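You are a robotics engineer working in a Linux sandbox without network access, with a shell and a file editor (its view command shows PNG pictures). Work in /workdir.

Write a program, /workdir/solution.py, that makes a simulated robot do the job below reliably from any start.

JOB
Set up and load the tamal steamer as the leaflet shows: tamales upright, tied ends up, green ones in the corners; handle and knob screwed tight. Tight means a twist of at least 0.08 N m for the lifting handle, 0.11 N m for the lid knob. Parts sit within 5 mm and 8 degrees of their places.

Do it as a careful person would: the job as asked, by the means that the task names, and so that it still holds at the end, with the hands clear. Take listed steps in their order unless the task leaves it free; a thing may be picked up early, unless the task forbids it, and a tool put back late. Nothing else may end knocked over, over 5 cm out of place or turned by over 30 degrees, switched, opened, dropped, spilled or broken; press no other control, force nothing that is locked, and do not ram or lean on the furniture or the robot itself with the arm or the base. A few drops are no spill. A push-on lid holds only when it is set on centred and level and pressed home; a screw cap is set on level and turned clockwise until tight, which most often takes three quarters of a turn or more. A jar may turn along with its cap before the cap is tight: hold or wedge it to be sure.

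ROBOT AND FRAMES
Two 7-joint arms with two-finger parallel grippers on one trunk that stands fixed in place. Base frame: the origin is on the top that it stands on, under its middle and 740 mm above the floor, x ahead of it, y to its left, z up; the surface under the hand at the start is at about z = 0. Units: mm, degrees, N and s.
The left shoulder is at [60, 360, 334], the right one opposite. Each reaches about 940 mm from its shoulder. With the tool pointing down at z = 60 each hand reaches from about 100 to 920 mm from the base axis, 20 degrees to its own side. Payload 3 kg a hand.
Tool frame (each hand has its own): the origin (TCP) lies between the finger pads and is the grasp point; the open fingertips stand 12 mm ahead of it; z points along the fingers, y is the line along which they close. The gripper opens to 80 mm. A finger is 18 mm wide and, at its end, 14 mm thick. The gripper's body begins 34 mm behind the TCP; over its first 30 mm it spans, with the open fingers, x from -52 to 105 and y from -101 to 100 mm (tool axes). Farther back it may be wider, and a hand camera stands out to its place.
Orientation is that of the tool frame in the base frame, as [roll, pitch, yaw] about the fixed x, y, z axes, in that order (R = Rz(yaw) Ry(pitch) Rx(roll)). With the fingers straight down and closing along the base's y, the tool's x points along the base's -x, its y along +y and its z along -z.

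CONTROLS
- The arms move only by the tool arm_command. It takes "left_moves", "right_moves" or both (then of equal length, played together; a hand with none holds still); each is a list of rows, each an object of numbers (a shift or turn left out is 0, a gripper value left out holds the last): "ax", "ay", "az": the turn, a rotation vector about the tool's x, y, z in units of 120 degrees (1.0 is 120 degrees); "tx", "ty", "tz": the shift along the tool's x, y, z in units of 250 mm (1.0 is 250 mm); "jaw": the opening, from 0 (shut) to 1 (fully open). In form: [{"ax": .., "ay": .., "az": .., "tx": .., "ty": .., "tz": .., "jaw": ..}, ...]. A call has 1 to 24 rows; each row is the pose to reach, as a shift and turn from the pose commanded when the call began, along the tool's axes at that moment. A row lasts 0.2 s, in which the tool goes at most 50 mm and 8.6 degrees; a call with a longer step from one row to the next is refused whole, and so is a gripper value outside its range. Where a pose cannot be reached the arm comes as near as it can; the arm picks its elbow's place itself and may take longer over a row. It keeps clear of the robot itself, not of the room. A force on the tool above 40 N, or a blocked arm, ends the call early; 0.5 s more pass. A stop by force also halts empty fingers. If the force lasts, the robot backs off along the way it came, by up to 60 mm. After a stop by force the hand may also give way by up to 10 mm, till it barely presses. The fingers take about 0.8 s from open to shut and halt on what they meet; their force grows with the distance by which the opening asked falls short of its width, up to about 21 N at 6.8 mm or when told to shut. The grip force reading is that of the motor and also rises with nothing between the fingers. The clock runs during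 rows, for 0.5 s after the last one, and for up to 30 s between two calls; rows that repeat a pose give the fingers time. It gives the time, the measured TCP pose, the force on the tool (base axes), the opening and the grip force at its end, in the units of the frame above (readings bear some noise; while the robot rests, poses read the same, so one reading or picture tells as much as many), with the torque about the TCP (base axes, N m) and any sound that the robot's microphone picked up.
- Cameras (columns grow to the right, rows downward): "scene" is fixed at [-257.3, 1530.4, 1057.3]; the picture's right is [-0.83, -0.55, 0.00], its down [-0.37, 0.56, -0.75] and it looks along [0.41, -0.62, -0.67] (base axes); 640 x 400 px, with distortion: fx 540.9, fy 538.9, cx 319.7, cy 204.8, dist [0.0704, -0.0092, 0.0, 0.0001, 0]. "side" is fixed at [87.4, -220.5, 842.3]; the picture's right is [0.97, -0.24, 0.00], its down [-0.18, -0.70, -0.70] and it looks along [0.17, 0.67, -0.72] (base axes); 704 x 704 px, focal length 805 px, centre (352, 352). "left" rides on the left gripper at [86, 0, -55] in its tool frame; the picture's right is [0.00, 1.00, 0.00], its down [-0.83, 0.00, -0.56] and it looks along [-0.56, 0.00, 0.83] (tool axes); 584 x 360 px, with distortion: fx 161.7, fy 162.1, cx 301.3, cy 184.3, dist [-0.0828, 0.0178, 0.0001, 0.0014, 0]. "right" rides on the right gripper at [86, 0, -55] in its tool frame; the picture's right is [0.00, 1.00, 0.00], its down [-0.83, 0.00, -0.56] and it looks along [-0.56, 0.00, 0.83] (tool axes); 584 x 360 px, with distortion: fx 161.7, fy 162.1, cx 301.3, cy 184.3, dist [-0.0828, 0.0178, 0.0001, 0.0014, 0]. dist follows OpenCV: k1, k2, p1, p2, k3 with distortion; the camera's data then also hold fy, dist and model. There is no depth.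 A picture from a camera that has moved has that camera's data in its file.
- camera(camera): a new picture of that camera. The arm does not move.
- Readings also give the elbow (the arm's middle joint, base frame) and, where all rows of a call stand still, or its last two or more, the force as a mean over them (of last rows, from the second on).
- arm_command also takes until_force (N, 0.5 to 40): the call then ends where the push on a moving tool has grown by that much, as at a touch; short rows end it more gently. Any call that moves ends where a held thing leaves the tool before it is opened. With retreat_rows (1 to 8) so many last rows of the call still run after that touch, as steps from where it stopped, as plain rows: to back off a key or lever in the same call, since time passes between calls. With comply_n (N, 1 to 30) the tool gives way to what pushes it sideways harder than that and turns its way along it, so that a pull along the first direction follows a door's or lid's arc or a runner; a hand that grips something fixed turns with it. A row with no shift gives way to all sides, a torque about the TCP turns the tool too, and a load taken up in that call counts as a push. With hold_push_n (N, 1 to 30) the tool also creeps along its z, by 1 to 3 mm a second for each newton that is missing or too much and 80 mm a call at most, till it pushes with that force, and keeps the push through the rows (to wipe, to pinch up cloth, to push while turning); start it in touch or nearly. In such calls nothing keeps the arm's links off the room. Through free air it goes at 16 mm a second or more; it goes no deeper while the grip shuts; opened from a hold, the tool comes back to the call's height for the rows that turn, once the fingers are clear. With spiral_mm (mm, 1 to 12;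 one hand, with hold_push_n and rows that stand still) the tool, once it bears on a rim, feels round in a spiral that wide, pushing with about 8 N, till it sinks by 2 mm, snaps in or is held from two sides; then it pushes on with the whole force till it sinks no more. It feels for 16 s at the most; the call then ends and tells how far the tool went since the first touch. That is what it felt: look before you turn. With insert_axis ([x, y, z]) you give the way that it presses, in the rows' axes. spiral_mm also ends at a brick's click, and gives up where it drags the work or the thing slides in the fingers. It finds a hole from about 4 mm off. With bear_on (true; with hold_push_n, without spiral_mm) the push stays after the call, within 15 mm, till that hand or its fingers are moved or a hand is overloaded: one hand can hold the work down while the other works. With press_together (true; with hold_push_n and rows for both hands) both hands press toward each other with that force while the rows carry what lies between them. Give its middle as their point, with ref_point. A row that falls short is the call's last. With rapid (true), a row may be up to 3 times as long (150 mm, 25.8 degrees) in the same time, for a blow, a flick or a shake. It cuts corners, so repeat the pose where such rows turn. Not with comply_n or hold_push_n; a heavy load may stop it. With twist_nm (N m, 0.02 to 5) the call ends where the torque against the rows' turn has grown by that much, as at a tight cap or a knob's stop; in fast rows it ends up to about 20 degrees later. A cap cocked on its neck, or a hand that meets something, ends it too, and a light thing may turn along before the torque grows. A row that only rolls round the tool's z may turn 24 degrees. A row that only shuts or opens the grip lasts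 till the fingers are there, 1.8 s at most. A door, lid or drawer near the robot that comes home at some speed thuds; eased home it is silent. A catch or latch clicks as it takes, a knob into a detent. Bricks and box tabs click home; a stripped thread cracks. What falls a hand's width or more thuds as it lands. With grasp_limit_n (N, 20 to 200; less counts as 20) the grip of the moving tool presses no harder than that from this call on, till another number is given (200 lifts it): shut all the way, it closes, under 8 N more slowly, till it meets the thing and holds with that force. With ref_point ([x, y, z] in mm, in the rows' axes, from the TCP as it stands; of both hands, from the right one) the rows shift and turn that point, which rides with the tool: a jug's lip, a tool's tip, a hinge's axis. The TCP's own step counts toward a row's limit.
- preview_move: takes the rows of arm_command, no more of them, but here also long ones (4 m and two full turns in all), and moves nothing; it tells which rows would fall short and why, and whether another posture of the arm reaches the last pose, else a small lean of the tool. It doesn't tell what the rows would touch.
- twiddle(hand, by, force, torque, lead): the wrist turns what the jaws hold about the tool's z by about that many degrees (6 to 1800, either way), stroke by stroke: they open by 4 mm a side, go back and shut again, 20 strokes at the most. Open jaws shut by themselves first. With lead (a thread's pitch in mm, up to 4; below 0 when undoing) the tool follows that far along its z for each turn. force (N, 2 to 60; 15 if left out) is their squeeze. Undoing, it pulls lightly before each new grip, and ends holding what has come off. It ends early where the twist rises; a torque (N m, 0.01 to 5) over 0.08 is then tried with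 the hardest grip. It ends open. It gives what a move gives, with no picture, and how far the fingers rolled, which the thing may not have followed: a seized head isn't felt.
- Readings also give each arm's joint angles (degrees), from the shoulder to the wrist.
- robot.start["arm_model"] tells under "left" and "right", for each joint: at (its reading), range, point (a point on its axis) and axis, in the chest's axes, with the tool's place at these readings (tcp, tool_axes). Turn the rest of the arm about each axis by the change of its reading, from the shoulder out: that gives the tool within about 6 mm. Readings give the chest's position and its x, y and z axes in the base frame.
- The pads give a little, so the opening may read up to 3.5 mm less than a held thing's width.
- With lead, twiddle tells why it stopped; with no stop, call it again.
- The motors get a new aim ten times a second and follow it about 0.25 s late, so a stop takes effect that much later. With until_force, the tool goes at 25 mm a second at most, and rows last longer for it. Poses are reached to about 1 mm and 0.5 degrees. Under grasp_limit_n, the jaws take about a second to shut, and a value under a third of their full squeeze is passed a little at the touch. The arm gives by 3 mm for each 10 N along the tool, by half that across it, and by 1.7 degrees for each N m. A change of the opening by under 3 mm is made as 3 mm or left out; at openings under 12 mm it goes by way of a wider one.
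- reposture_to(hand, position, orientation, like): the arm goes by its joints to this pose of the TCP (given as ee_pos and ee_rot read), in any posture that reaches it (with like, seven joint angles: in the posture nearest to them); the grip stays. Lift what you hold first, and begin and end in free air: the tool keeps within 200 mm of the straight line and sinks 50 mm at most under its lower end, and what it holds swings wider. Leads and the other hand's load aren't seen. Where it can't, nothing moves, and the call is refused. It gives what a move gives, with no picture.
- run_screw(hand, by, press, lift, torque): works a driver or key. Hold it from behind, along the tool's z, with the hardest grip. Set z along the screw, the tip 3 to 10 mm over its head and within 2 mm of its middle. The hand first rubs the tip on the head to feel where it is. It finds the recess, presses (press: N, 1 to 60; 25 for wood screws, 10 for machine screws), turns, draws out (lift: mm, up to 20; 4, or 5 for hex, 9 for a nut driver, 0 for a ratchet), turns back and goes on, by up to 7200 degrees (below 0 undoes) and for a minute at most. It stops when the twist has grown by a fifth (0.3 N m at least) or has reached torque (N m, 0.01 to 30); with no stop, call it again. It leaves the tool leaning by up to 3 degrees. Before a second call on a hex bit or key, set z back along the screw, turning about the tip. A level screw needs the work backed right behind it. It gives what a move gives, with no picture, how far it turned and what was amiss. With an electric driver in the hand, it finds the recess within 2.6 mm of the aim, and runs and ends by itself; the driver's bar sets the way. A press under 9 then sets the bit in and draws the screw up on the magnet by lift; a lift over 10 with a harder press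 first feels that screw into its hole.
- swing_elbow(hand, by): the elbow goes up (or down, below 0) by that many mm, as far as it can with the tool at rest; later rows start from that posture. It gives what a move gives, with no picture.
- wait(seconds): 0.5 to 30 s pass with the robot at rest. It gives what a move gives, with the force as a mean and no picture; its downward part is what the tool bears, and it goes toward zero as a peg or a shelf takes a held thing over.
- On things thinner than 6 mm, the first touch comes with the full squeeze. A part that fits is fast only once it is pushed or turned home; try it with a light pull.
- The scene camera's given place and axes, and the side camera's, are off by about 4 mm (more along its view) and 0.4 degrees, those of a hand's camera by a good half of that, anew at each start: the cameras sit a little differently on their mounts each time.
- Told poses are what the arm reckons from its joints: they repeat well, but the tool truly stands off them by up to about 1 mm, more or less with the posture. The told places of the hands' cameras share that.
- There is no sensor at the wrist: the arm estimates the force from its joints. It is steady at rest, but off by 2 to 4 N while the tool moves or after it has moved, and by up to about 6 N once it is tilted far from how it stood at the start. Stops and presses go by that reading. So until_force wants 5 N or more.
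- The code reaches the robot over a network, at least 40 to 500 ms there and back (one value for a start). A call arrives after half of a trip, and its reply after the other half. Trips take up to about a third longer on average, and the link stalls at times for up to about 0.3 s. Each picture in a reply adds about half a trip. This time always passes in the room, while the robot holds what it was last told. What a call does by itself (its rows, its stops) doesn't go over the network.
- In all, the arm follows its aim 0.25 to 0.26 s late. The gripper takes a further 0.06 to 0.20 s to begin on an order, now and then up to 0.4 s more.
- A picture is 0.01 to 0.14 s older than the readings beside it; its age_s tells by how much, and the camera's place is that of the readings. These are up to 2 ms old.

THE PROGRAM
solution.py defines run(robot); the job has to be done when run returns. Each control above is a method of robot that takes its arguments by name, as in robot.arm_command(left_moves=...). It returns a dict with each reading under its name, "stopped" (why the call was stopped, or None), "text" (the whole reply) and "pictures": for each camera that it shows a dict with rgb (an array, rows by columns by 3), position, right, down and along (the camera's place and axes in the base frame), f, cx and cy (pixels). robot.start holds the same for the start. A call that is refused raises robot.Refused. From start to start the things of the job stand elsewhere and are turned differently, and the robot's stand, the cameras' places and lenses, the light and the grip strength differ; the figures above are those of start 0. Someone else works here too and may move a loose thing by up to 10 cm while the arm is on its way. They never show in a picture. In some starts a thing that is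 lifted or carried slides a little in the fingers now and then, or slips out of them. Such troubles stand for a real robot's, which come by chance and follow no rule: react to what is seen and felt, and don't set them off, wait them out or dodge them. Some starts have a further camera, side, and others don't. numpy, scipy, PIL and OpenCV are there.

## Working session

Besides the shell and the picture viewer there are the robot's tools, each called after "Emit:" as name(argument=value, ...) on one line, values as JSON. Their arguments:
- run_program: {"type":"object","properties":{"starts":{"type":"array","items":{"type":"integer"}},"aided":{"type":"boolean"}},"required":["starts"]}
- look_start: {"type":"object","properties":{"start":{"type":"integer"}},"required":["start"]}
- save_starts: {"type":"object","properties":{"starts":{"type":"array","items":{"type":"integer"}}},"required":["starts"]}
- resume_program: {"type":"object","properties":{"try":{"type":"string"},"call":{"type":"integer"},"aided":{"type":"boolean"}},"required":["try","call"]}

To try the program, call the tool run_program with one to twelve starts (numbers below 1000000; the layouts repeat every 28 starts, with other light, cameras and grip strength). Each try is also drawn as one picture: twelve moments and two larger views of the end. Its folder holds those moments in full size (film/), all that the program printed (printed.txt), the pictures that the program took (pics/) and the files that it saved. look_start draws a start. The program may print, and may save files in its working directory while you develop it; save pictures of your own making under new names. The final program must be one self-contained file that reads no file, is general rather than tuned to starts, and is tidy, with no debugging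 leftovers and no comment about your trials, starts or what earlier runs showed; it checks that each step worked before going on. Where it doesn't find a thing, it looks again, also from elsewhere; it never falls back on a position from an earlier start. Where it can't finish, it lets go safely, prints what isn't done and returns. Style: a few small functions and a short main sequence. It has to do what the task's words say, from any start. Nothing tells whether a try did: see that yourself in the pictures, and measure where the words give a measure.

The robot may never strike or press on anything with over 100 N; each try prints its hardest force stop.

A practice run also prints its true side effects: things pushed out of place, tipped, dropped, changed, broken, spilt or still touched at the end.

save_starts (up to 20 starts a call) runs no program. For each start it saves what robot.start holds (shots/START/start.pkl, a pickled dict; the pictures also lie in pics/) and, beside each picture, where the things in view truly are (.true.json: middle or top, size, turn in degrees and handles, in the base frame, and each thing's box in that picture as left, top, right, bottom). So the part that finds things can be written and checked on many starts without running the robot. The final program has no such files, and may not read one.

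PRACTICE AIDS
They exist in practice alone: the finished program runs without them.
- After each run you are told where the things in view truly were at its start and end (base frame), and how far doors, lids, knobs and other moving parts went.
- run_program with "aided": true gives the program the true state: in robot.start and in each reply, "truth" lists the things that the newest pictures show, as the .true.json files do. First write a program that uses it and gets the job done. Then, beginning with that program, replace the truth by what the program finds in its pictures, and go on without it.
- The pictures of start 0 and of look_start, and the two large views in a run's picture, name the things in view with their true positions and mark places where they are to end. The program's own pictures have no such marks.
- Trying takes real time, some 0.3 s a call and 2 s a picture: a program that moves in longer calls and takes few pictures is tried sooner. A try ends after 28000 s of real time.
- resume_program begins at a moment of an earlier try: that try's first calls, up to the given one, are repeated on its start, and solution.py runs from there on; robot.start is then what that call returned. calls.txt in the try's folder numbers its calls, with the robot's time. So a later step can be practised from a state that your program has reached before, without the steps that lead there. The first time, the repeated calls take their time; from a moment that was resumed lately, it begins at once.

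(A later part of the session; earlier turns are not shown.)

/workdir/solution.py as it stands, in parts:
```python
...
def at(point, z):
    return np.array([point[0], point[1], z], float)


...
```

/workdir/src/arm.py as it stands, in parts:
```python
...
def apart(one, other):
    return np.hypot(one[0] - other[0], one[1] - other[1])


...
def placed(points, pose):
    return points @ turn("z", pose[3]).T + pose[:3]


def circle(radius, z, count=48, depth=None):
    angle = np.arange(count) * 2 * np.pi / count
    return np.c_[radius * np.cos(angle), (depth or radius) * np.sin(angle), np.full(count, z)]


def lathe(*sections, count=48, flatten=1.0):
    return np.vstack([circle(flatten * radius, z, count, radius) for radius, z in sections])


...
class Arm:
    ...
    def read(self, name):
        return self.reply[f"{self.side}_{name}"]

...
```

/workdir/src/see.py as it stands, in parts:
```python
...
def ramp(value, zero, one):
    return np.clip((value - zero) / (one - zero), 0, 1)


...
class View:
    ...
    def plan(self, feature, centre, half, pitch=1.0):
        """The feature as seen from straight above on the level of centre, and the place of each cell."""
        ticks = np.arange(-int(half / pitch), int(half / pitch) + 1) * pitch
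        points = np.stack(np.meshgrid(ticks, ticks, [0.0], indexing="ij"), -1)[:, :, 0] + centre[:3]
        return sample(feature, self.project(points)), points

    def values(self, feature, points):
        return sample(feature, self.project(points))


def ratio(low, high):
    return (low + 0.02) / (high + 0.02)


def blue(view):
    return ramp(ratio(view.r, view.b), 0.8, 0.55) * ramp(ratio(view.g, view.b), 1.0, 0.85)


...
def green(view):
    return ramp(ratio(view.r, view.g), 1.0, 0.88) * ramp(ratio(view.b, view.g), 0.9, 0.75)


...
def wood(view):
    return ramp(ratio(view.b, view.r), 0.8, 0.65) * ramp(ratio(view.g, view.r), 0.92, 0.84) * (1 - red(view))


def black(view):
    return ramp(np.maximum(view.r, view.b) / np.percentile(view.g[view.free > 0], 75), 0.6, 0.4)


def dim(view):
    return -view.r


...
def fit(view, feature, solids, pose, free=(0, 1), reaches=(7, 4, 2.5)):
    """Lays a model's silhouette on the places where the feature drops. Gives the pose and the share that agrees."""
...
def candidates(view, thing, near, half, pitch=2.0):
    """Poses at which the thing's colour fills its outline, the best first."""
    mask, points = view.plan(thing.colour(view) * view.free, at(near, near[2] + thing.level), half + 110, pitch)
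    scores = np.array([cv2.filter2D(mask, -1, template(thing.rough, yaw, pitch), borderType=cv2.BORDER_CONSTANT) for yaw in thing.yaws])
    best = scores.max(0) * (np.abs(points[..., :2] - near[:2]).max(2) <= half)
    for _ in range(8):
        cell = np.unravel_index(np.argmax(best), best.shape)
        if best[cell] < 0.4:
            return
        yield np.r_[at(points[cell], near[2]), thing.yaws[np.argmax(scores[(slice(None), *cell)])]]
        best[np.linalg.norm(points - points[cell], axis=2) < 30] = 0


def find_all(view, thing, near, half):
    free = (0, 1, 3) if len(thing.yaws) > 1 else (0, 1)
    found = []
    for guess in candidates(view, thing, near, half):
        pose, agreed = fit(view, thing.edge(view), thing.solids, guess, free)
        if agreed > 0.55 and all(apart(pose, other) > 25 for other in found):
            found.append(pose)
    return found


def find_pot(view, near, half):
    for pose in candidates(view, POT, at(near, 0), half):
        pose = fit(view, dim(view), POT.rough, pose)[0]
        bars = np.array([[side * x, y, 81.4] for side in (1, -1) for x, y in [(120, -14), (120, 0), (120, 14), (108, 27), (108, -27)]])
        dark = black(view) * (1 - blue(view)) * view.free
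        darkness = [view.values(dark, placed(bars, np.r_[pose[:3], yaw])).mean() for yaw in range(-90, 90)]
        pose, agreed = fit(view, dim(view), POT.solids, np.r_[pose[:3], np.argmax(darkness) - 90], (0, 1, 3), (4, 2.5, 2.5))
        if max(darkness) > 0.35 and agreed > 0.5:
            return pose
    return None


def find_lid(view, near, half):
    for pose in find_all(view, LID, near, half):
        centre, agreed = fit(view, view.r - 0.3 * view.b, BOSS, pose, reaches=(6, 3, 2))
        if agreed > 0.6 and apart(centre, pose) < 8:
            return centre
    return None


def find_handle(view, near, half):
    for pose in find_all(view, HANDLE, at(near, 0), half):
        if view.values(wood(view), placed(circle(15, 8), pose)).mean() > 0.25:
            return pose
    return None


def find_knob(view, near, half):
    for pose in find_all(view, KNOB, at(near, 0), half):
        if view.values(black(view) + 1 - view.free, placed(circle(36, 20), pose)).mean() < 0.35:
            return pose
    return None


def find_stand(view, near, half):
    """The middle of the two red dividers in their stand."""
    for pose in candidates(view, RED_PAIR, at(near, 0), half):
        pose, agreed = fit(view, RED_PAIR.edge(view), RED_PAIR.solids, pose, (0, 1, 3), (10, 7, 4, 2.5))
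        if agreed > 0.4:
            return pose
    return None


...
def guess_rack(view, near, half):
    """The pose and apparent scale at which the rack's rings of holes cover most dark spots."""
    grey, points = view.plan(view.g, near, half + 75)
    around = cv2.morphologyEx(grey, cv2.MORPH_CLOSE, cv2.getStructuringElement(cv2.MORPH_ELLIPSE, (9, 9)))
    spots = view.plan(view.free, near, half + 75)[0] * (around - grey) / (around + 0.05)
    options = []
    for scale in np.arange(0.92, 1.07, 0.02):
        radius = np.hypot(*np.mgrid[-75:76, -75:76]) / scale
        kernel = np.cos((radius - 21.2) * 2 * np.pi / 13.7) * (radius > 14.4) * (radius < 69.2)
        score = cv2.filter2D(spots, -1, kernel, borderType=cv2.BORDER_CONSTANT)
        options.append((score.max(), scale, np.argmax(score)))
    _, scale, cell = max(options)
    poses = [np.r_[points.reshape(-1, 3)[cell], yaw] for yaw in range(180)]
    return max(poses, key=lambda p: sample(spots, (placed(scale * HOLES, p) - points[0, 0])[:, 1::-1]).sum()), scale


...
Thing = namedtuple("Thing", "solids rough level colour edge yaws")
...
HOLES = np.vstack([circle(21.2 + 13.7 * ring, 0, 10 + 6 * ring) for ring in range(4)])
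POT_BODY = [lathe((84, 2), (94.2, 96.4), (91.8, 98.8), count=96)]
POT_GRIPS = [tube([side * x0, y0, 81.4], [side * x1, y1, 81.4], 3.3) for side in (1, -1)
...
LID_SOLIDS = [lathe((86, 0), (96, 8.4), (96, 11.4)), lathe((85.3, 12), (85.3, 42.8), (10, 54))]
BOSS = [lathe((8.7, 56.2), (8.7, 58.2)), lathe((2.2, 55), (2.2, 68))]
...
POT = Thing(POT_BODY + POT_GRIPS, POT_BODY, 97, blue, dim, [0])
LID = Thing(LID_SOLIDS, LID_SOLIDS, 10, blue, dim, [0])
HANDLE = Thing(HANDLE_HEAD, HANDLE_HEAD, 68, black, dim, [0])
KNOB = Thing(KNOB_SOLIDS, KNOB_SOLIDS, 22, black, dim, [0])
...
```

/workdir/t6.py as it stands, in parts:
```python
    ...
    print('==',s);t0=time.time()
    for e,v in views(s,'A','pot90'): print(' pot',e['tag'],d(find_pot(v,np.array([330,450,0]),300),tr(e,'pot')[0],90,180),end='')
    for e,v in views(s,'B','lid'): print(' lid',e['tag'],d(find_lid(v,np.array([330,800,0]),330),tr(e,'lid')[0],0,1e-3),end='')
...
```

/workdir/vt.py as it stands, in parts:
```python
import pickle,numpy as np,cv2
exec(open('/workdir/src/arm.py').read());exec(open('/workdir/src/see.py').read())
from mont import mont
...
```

View /workdir/v/a.png

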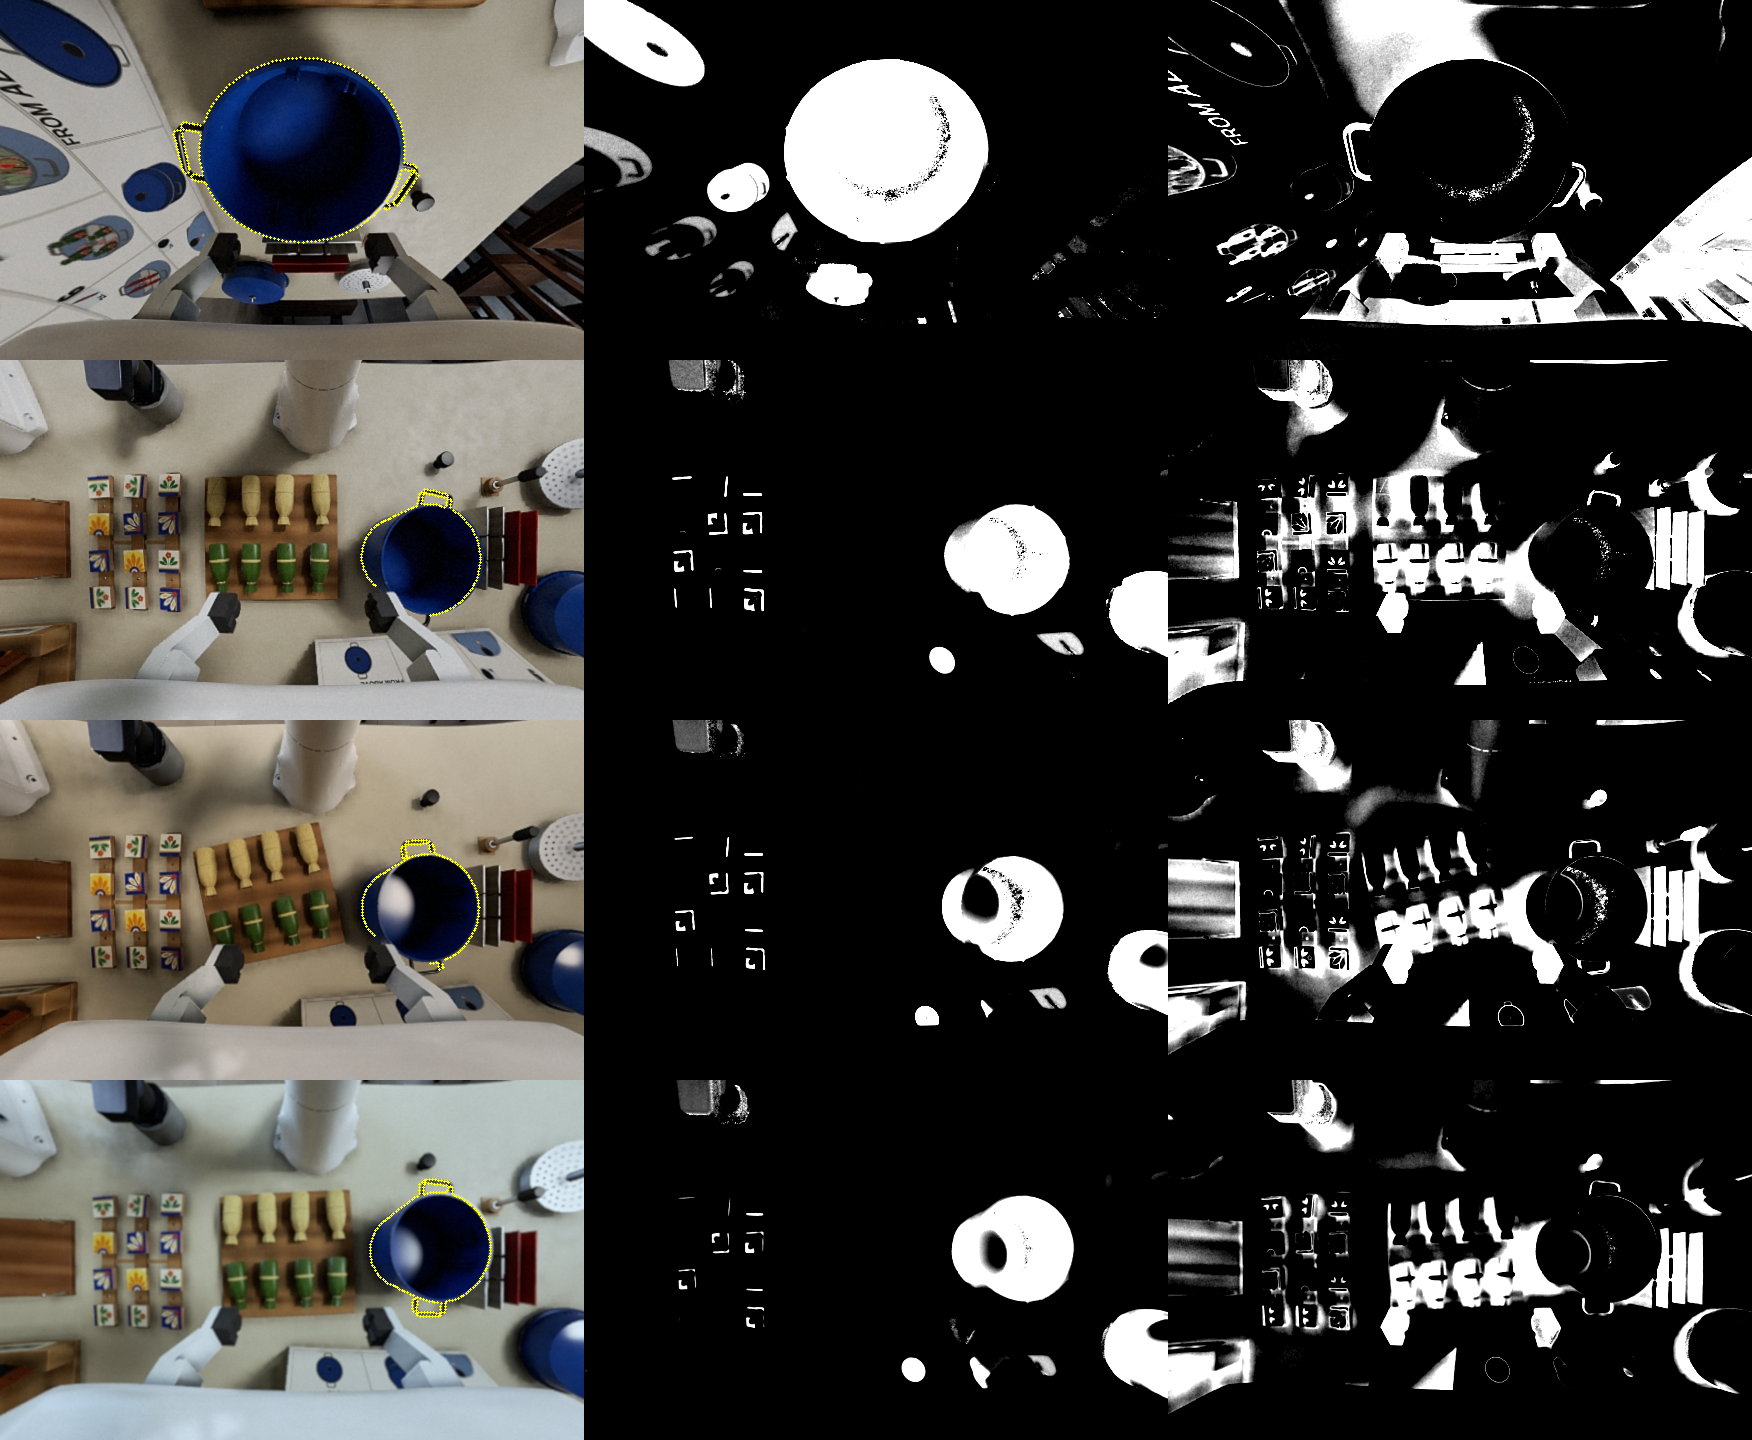

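```bash
cd /workdir && python3 - <<'EOF'
s=open('/workdir/src/see.py').read()
s=s.replace('''def dim(view):''','''def thin_dark(image, size):
    around = cv2.morphologyEx(image, cv2.MORPH_CLOSE, cv2.getStructuringElement(cv2.MORPH_ELLIPSE, (size, size)))
    return (around - image) / (around + 0.05)


def dim(view):''')
s=s.replace('''    around = cv2.morphologyEx(grey, cv2.MORPH_CLOSE, cv2.getStructuringElement(cv2.MORPH_ELLIPSE, (9, 9)))
    spots = view.plan(view.free, near, half + 75)[0] * (around - grey) / (around + 0.05)
''','''    spots = view.plan(view.free, near, half + 75)[0] * thin_dark(grey, 9)
''')
a=s.index('def find_pot');b=s.index('def find_stand')
s=s[:a]+'''def find_pot(view, near, half):
    """The pot's middle from its rim, and its yaw from its two grips."""
    bars = np.array([[side * x, y, 81.4] for side in (1, -1) for x, y in [(120, -14), (120, 0), (120, 14), (111, 27), (111, -27)]])
    lines = thin_dark(view.r, 11) * view.free
    for pose in candidates(view, POT, at(near, 0), half):
        pose = fit(view, dim(view), POT.rough, pose)[0]
        match = [view.values(lines, placed(bars, np.r_[pose[:3], yaw])).mean() for yaw in range(-90, 90)]
        pose, agreed = fit(view, dim(view), POT.solids, np.r_[pose[:3], np.argmax(match) - 90], (0, 1, 3), (4, 2.5, 2.5))
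        if max(match) > 0.25 and agreed > 0.5:
            return pose
    return None


def find_lid(view, near, half):
    """The lid by its outline and its bare boss; from close by, the boss gives the middle."""
    for pose in find_all(view, LID, near, half):
        if view.values(blue(view), placed(circle(4, 58), pose)).mean() < 0.6 < view.values(blue(view), placed(circle(25, 53), pose)).mean():
            centre, agreed = fit(view, view.r - 0.3 * view.b, BOSS, pose, reaches=(6, 3, 2))
            return centre if agreed > 0.6 else pose
    return None


def stands_free(view, pose, radius, z):
    return view.values(black(view) + 1 - view.free, placed(circle(radius, z), pose)).mean() < 0.4


def find_handle(view, near, half):
    for pose in find_all(view, HANDLE, at(near, 0), half):
        if stands_free(view, pose, 26, 68) and view.values(wood(view), placed(circle(15, 8), pose)).mean() > 0.25:
            return pose
    return None


def find_knob(view, near, half):
    return next((pose for pose in find_all(view, KNOB, near, half) if stands_free(view, pose, 34, 20)), None)


'''+s[b:]
s=s.replace("lathe((84, 2), (94.2","lathe((90, 2), (94.2").replace("axis=2) < 30] = 0","axis=2) < 42] = 0").replace("apart(pose, other) > 25","apart(pose, other) > 35")
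open('/workdir/src/see.py','w').write(s)
EOF
sed -i "s/for e,v in views(s,'A','pot90')/for e,v in views(s,'A','pot90','pot-90','pot0')/" t6.py; python3 t6.py | grep -v edge | cut -c1-200
```

```text
== 0
 pot A [0.8, -0.9, 0.1] pot pot90 [0.3, 0.2, -0.3] pot pot0 [0.3, 0.7, 0.3] pot pot-90 [0.5, 0.3, -0.3] lid B [-0.4, -0.1, 0.0] lid lid None
 handle B [1.1, 0.4, 0.0] handle handle [1.0, 0.4, 0.0] handle stand [0.8, 0.6, 0.0] stand B [342.7 784.9   0.   -0.1] stand stand [340.5 786.6   0.    0.2]
 knob A [163.8 624.3] knob small [147.2 647.8] knob knob [147. 648.] knob stand [148.1 648.4]
  A banana 6 [[-37.9, -1.9, 179.3], [0.6, 0.7, 0.2], [0.1, 0.5, 0.1], [-38.4, 1.1, 179.8], [0.7, 0.2, 0.3], [1.2, 1.3, -0.4]]
  A corn 4 [[1.7, 0.8, 0.7], [0.7, -0.5, 0.4], [0.9, 0.3, -0.5], [1.8, 0.9, -0.5]]
  board banana 5 [[-30.0, -1.2, 179.8], [0.0, 0.8, 0.3], [-36.0, -0.5, -179.7], [0.4, 0.9, 0.2], [0.8, 2.2, 0.4]]
  board corn 4 [[0.6, 1.4, 0.2], [0.2, 0.2, 0.4], [1.1, 0.9, -0.0], [0.9, 1.3, 0.1]]
  time 3.3
== 6
 pot A [0.8, -1.8, 0.4] pot pot90 [0.9, -0.4, -0.3] pot pot0 [1.4, -0.4, 0.1] pot pot-90 [1.2, -0.5, 0.2] lid B [-0.1, -0.2, 0.0] lid lid [0.4, 0.1, 0.0]
 handle B [1.0, -0.7, 0.0] handle handle None handle stand [1.5, -1.0, 0.0] stand B [339.4 783.8   0.    0.1] stand stand [341.4 785.1   0.    0.3]
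 knob A [174.9 691.2] knob small [176.1 691.7] knob knob [175.6 692. ] knob stand [176.7 691.4]
  A banana 4 [[1.1, -1.0, -0.2], [1.2, -1.3, -0.8], [1.2, -0.6, -0.2], [1.0, -0.5, -0.6]]
  A corn 4 [[2.0, -1.7, 0.1], [1.7, -1.1, -0.3], [0.8, -1.5, 0.2], [0.6, -1.2, -0.0]]
  board banana 5 [[1.0, -0.7, 0.0], [0.8, -0.9, -0.2], [-34.3, 14.3, 179.0], [0.9, -0.1, -0.2], [0.6, -0.1, -0.6]]
  board corn 4 [[1.3, -1.4, 0.5], [1.2, -0.4, -0.1], [0.4, -0.7, -0.4], [0.2, -0.4, -0.6]]
  time 3.2
== 9
 pot A [-2.2, -0.4, -0.4] lid B [-0.7, 1.8, 0.0]
 handle B [0.7, 0.4, 0.0] handle handle None handle stand [-0.3, -0.6, 0.0] stand B [342.  785.5   0.   -0. ] stand stand [339.5 785.6   0.    0.5]
 knob A [173.6 599.6] knob small [162.3 619.9] knob knob [161.7 620. ] knob stand [163.1 619.5]
  A banana 5 [[-0.7, 0.6, 1.0], [-38.7, 3.8, -178.9], [-1.2, 0.4, 0.8], [-1.5, 1.0, 1.0], [-1.8, 1.1, 0.0]]
  A corn 4 [[-0.8, -0.5, -0.7], [-1.6, 0.0, 1.4], [-1.5, 0.6, 1.0], [-2.3, 0.1, 0.3]]
  time 2.2
== 12
 pot A [0.8, -0.6, 0.1] lid B [-0.4, -1.2, -0.0]
 handle B [0.6, -0.8, 0.0] handle handle None handle stand [1.3, -1.0, 0.0] stand B [342.4 783.4   0.   -0.2] stand stand [342.3 784.8   0.    0.1]
 knob A [122.8 601.5] knob small [107.9 619.2] knob knob [109.9 619.6] knob stand [109.1 619. ]
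  A banana 4 [[0.8, -1.1, 0.0], [-0.0, -1.1, -0.2], [0.4, 0.1, -0.2], [0.3, -0.2, -1.1]]
  A corn 4 [[-0.2, -0.4, -0.3], [0.8, -1.3, -0.8], [0.3, -1.0, -0.8], [1.0, 0.1, -0.9]]
  time 2.1
== 16
 pot A [2.2, -2.5, 0.1] lid B [-1.9, 0.0, 0.0]
 handle B [-0.1, -0.1, 0.0] handle handle None handle stand [0.9, -0.7, 0.0] stand B [341.3 784.4   0.    0.1] stand stand [340.9 785.4   0.    0.2]
 knob A [ 97.  620.5] knob small [ 96.8 621.6] knob knob [ 95.7 621.9] knob stand [ 98.1 622.1]
  A banana 5 [[1.9, -1.1, 0.8], [0.7, -1.2, -0.1], [-21.7, -41.7, 91.7], [1.2, -1.1, 0.1], [0.2, -0.3, -0.3]]
  A corn 4 [[1.4, -0.2, 0.5], [1.5, -1.6, -0.3], [1.3, -1.6, -1.0], [0.3, -1.6, -0.2]]
  time 2.2
== 19
 pot A [1.7, -2.8, -0.5] pot pot90 [-0.1, 0.1, -0.2] pot pot0 [0.3, 0.2, -0.4] pot pot-90 [0.4, -0.2, -0.1] lid B [-0.6, -1.1, 0.0] lid lid None
 handle B [0.2, 0.3, 0.0] handle handle [1.0, 0.0, 0.0] handle stand [0.6, 0.5, 0.0] stand B [340.4 835.6   0.   -0. ] stand stand [340.8 835.8   0.    0. ]
 knob A None knob small [214.6 731.6] knob knob [215.1 732.6] knob stand [214.8 732.7]
  A banana 4 [[0.0, -1.1, -0.0], [0.7, -1.5, 0.2], [0.2, -0.7, 0.2], [0.2, -0.8, -0.5]]
  A corn 4 [[0.4, -1.4, -0.1], [0.1, -1.0, 0.3], [0.4, -0.4, 0.1], [1.0, -0.8, 0.1]]
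  board banana 3 [[1.2, -0.4, 0.1], [1.4, -0.6, 0.3], [0.9, 0.3, 0.1]]
  board corn 4 [[1.0, -0.5, 0.1], [0.8, -0.1, 0.6], [1.2, 0.2, -0.2], [1.9, -0.8, -0.5]]
  time 3.3
== 22
 pot A [-0.5, -2.3, -0.2] pot pot90 [-1.0, 0.1, -0.2] pot pot0 [-0.9, 0.7, -0.1] pot pot-90 [-0.4, 0.4, -0.4] lid B [-1.7, -1.1, 0.0] lid lid None
 handle B [-0.7, -0.3, 0.0] handle handle [-0.7, 0.2, 0.0] handle stand [-0.6, -0.4, 0.0] stand B [340.9 784.3   0.   -0.1] stand stand [339.4 785.6   0.    0.2]
 knob A [134.7 682.9] knob small [135.3 683.7] knob knob [135.1 684. ] knob stand [135.9 683.5]
  A banana 4 [[-0.5, -0.6, 0.2], [-0.5, -1.0, 0.1], [-1.1, -0.0, 0.2], [-1.4, -0.2, -0.4]]
  A corn 4 [[0.4, -0.7, -0.5], [-0.1, -1.8, -0.5], [-0.2, -1.5, -0.4], [-0.5, -0.6, -0.6]]
  board banana 4 [[-0.6, -0.3, -0.1], [-0.5, -0.4, 0.2], [-1.2, 0.6, -0.3], [-1.2, 0.8, 0.6]]
  board corn 4 [[-0.3, -0.1, -0.1], [-0.3, -1.1, -0.5], [-1.0, -0.2, -0.9], [-0.1, -0.1, -1.2]]
  time 3.5
== 30
 pot A [0.5, -3.1, 0.1] lid B [-1.8, 0.7, 0.0]
 handle B [-1.0, 1.8, 0.0] handle handle [0.1, 0.8, 0.0] stand B [347.8 785.6   0.   -0.5]
 knob A [105.  609.1] knob small [104.5 609.5]
  A banana 4 [[-1.0, -0.6, -0.6], [-1.5, -0.7, -0.7], [-1.8, -0.1, -0.8], [-1.3, 0.5, -2.1]]
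  A corn 4 [[-1.5, 1.1, -0.9], [-0.6, 0.3, 0.1], [-0.6, 0.5, -0.8], [-0.8, 0.7, -1.6]]
  time 1.8
```

```bash
cd /workdir && python3 - <<'EOF'
s=open('/workdir/src/see.py').read()
s=s.replace("LID = Thing(LID_SOLIDS, LID_SOLIDS, 10,","LID = Thing(LID_SOLIDS, LID_SOLIDS[1:], 43,")
a=s.index('def find_all');b=s.index('def find_pot')
s=s[:a]+'''def find_all(view, thing, near, half):
    """Poses at which the thing's outline fits the picture and each of its solids shows its colour."""
    free = (0, 1, 3) if len(thing.yaws) > 1 else (0, 1)
    colour, found = thing.colour(view), []
    for guess in candidates(view, thing, near, half):
        pose, agreed = fit(view, thing.edge(view), thing.solids, guess, free)
        filled = min(view.values(colour, placed((solid + solid.mean(0)) / 2, pose)).mean() for solid in thing.solids)
        if agreed > 0.6 and filled > 0.55 and all(apart(pose, other) > 30 for other in found):
            found.append(pose)
    return found


'''+s[b:]
s=s.replace('''    return ramp(ratio(view.r, view.g), 1.0, 0.88) * ramp(ratio(view.b, view.g), 0.9, 0.75)''','''    leaf = ramp(ratio(view.r, view.g), 1.0, 0.88) * ramp(ratio(view.b, view.g), 0.9, 0.75)
    return cv2.morphologyEx(leaf, cv2.MORPH_CLOSE, np.ones((7, 7), np.uint8))''')
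open('/workdir/src/see.py','w').write(s)
EOF
python3 t6.py | grep -E "banana|corn|lid" | sed 's/.*lid B/lid B/' | cut -c1-150
```

```text
lid B [-0.4, -0.2, 0.0] lid lid [-0.7, 0.6, 0.0]
  A banana 4 [[0.6, 0.7, 0.2], [0.1, 0.5, 0.1], [0.7, 0.2, 0.3], [1.2, 1.3, -0.4]]
  A corn 3 [[0.7, -0.5, 0.4], [0.9, 0.3, -0.5], [1.8, 0.9, -0.5]]
  board banana 3 [[0.0, 0.8, 0.3], [0.4, 0.9, 0.2], [0.8, 2.2, 0.4]]
  board corn 3 [[0.2, 0.2, 0.4], [1.1, 0.9, -0.0], [0.9, 1.3, 0.1]]
lid B [-0.1, -0.2, 0.0] lid lid [0.4, 0.1, 0.0]
  A banana 4 [[1.1, -1.0, -0.2], [1.2, -1.3, -0.8], [1.2, -0.6, -0.2], [1.0, -0.5, -0.6]]
  A corn 4 [[2.0, -1.7, 0.1], [1.7, -1.1, -0.3], [0.8, -1.5, 0.2], [0.6, -1.2, -0.0]]
  board banana 4 [[1.0, -0.7, 0.0], [0.8, -0.9, -0.2], [0.9, -0.1, -0.2], [0.6, -0.1, -0.6]]
  board corn 4 [[1.3, -1.4, 0.5], [1.2, -0.4, -0.1], [0.4, -0.7, -0.4], [0.2, -0.4, -0.6]]
lid B [-0.7, 1.8, 0.0]
  A banana 4 [[-0.7, 0.6, 1.0], [-1.2, 0.4, 0.8], [-1.5, 1.0, 1.0], [-1.8, 1.1, 0.0]]
  A corn 4 [[-0.8, -0.5, -0.7], [-1.6, 0.0, 1.4], [-1.5, 0.6, 1.0], [-2.3, 0.1, 0.3]]
lid B [-0.4, -1.2, -0.0]
  A banana 4 [[0.8, -1.1, 0.0], [-0.0, -1.1, -0.2], [0.4, 0.1, -0.2], [0.3, -0.2, -1.1]]
  A corn 4 [[-0.2, -0.4, -0.3], [0.8, -1.3, -0.8], [0.3, -1.0, -0.8], [1.0, 0.1, -0.9]]
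lid B [-2.0, 0.0, 0.0]
  A banana 3 [[0.7, -1.2, -0.1], [1.2, -1.1, 0.1], [0.2, -0.3, -0.3]]
  A corn 4 [[1.4, -0.2, 0.5], [1.5, -1.6, -0.3], [1.3, -1.6, -1.0], [0.3, -1.6, -0.2]]
lid B [-0.6, -1.1, 0.0] lid lid [0.5, 0.3, 0.0]
  A banana 3 [[0.7, -1.5, 0.2], [0.2, -0.7, 0.2], [0.2, -0.8, -0.5]]
  A corn 4 [[0.4, -1.4, -0.1], [0.1, -1.0, 0.3], [0.4, -0.4, 0.1], [1.0, -0.8, 0.1]]
  board banana 3 [[1.2, -0.4, 0.1], [1.4, -0.6, 0.3], [0.9, 0.3, 0.1]]
  board corn 4 [[1.0, -0.5, 0.1], [0.8, -0.1, 0.6], [1.2, 0.2, -0.2], [1.9, -0.8, -0.5]]
lid B [-1.7, -1.1, 0.0] lid lid [-1.5, 0.3, 0.0]
  A banana 4 [[-0.5, -0.6, 0.2], [-0.5, -1.0, 0.1], [-1.1, -0.0, 0.2], [-1.4, -0.2, -0.4]]
  A corn 4 [[0.4, -0.7, -0.5], [-0.1, -1.8, -0.5], [-0.2, -1.5, -0.4], [-0.5, -0.6, -0.6]]
  board banana 3 [[-0.6, -0.3, -0.1], [-0.5, -0.4, 0.2], [-1.2, 0.6, -0.3]]
  board corn 4 [[-0.3, -0.1, -0.1], [-0.3, -1.1, -0.5], [-1.0, -0.2, -0.9], [-0.1, -0.1, -1.2]]
lid B [-1.9, 0.7, 0.0]
  A banana 4 [[-1.0, -0.6, -0.7], [-1.5, -0.7, -0.7], [-1.8, -0.1, -0.8], [-1.3, 0.5, -2.1]]
  A corn 4 [[-1.5, 1.1, -0.9], [-0.6, 0.3, 0.1], [-0.6, 0.5, -0.8], [-0.8, 0.7, -1.6]]
```

```bash
cd /workdir && ls && ls src && cat src/arm.py
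```

```text
dump.py
explib.py
geo.py
kin.py
lay.py
lf.py
mont.py
mounts.pkl
pics
runs
s1.py
s2.py
s3.py
s4.py
s5.py
s6.py
s7.py
s8.py
s9.py
shots
solution.py
src
start0
t0.py
t1.py
t2.py
t3.py
t4.py
t5.py
t6.py
v
vt.py
arm.py
see.py
"""Sets up and loads the tamal steamer with the left arm and the camera on its hand."""
from collections import namedtuple
from functools import partial
from types import SimpleNamespace

import cv2
import numpy as np
from scipy.optimize import least_squares
from scipy.spatial.transform import Rotation

UP = np.array([0.0, 0.0, 1.0])
SHOULDER = np.array([60.0, 360.0, 334.0])
CAMERA = np.array([86.0, 0.0, -55.0])
OVERHEAD = 34.0


class Trouble(Exception):
    pass


# Geometry. A pose is (x, y, z, yaw); models are lists of convex solids, given by their corners.

def turn(axis, degrees):
    return Rotation.from_euler(axis, degrees, degrees=True).as_matrix()


def heading(yaw):
    return np.array([np.cos(np.radians(yaw)), np.sin(np.radians(yaw)), 0.0])


def bearing(point):
    return np.degrees(np.arctan2(point[1] - SHOULDER[1], point[0] - SHOULDER[0]))


def wrap(angle, middle=0.0, period=360):
    return (angle - middle + period / 2) % period - period / 2 + middle


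def at(point, z):
    return np.array([point[0], point[1], z], float)


def apart(one, other):
    return np.hypot(one[0] - other[0], one[1] - other[1])


def tool_axes(yaw, lean):
    """Fingers down and closing across yaw; lean tips the wrist toward yaw, away from the camera's side."""
    return turn("z", yaw) @ turn("y", lean) @ np.diag([-1.0, 1.0, -1.0])


def placed(points, pose):
    return points @ turn("z", pose[3]).T + pose[:3]


def circle(radius, z, count=48, depth=None):
    angle = np.arange(count) * 2 * np.pi / count
    return np.c_[radius * np.cos(angle), (depth or radius) * np.sin(angle), np.full(count, z)]


def lathe(*sections, count=48, flatten=1.0):
    return np.vstack([circle(flatten * radius, z, count, radius) for radius, z in sections])


def tube(one, other, radius):
    ball = lathe(*[(radius * np.cos(a), radius * np.sin(a)) for a in (-1.2, -0.6, 0, 0.6, 1.2)], count=12)
    return np.vstack([ball + one, ball + other])


def box(x, y, z, spacing=1000):
    ticks = [np.linspace(low, high, 2 + int((high - low) / spacing)) for low, high in (x, y, z)]
    return np.stack(np.meshgrid(*ticks), -1).reshape(-1, 3)


# Motion

class Arm:
    def __init__(self, robot, side):
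        self.robot, self.side, self.reply = robot, side, robot.start
        self.yaw, self.mount, self.table, self.taken_at = 0.0, np.zeros(6), np.full(3, 180.0), None
        self.adopt()

    def read(self, name):
        return self.reply[f"{self.side}_{name}"]

    def measured(self):
        return np.array(self.read("ee_pos"), float), turn("xyz", self.read("ee_rot"))

    def adopt(self):
        """Takes the measured pose as the commanded one."""
        self.pos, self.rot = self.measured()
        self.goal = self.pos
        self.yaw = wrap(np.degrees(np.arctan2(-self.rot[0, 1], self.rot[1, 1])), self.yaw)
        self.lean = np.degrees(np.arctan2(self.rot[2, 0], -self.rot[2, 2]))

    def row(self, pos, rot):
        shift = self.rot.T @ (pos - self.pos) / 250
        twist = Rotation.from_matrix(self.rot.T @ rot).as_rotvec(degrees=True) / 120
        return dict(zip(("tx", "ty", "tz", "ax", "ay", "az"), map(float, [*shift, *twist])))

    def send(self, rows, **options):
        self.reply = self.robot.arm_command(**{f"{self.side}_moves": rows}, **options)
        stopped = self.reply["stopped"]
        if stopped:
            self.adopt()
            if "left the tool" in stopped:
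                self.taken_at = None
                raise Trouble("it slipped out of the fingers")
        return stopped

    def arrive(self, waypoint):
        """Checks that the waypoint was reached and corrects a share of the error with the next move."""
        self.goal, (self.yaw, self.lean) = waypoint[:3], waypoint[3:]
        pos, rot = self.measured()
        aimed = tool_axes(self.yaw, self.lean)
        gap = Rotation.from_matrix(aimed.T @ rot).as_rotvec(degrees=True)
        if np.linalg.norm(pos - self.goal) > 6 or np.linalg.norm(gap) > 3:
            self.adopt()
            raise Trouble("the arm fell short of a pose")
        self.pos = self.goal + 0.3 * (pos - self.goal)
        self.rot = aimed @ Rotation.from_rotvec(0.3 * gap, degrees=True).as_matrix()

    def move(self, pos=None, yaw=None, lean=None, jaw=None, step=40, **options):
        """A straight move. With until_force it tells whether it ended at a touch."""
        here = np.r_[self.goal, self.yaw, self.lean]
        way = np.r_[self.goal if pos is None else pos, self.yaw if yaw is None else yaw, self.lean if lean is None else lean] - here
        count = max(1, int(np.ceil(max(np.linalg.norm(way[:3]) / step, np.hypot(*way[3:]) / 7.5))))
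        path = [here + way * (k + 1) / count for k in range(count)]
        for first in range(0, count, 24):
            part = path[first:first + 24]
            rows = [self.row(p[:3], tool_axes(*p[3:])) for p in part]
            if jaw is not None:
                rows[0]["jaw"] = jaw / 80
            if self.send(rows, **options):
                if "until_force" in options:
                    return True
                raise Trouble("the hand met something on its way")
            self.arrive(part[-1])
        return False

    def rise(self, height):
        if self.goal[2] < height - 2:
            self.move(at(self.goal, height))

    def travel(self, pos, yaw=0.0, lean=0.0, jaw=None, above=210):
        """Up, across and down; a short way is taken directly."""
        if apart(pos, self.goal) > 30 or abs(yaw - self.yaw) > 30:
            self.rise(above)
            self.move(at(pos, max(above, pos[2])), yaw, lean, jaw)
        if np.linalg.norm(np.r_[pos - self.goal, yaw - self.yaw, lean - self.lean]) > 0.05:
            self.move(pos, yaw, lean, jaw)

    def straighten_elbow(self):
        if abs(self.read("joint angles")[2]) > 35:
            self.rise(270)
            neutral = [-bearing(self.goal), 0, 0, 150, 0, 60, self.yaw - bearing(self.goal)]
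            self.reply = self.robot.reposture_to(hand=self.side, position=self.read("ee_pos"), orientation=self.read("ee_rot"),
                                                 like=[float(angle) for angle in neutral])
            self.adopt()

    def jaws(self, opening):
        self.send([{"jaw": opening / 80}])
        return self.read("gripper_width")

    def grip(self, pos, width, ask=0.0):
        """Goes down round a thing of that width and closes on it."""
        for _ in range(2):
            touched = self.move(pos, step=5, until_force=10)
            if not touched:
                break
        if touched and np.linalg.norm(self.goal - pos) > 2.5:
            raise Trouble("the fingers met something")
        if abs(self.jaws(ask) - width) > min(3.5, 0.55 * width):
            raise Trouble("the grip missed")
        self.taken_at = (self.goal, self.yaw, self.lean)

    def release(self, margin=10):
        self.taken_at = None
        self.jaws(min(80, self.read("gripper_width") + margin))

    def look(self):
        picture = self.robot.camera(camera=self.side)["pictures"][self.side]
        return View(picture, self.measured(), self.read("gripper_width"), self.mount, self.table)

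    def look_down(self, camera, yaw=0.0, jaw=80, above=210):
        self.travel(np.asarray(camera, float) - tool_axes(yaw, OVERHEAD) @ CAMERA, yaw, OVERHEAD, jaw, above)
        return self.look()
```

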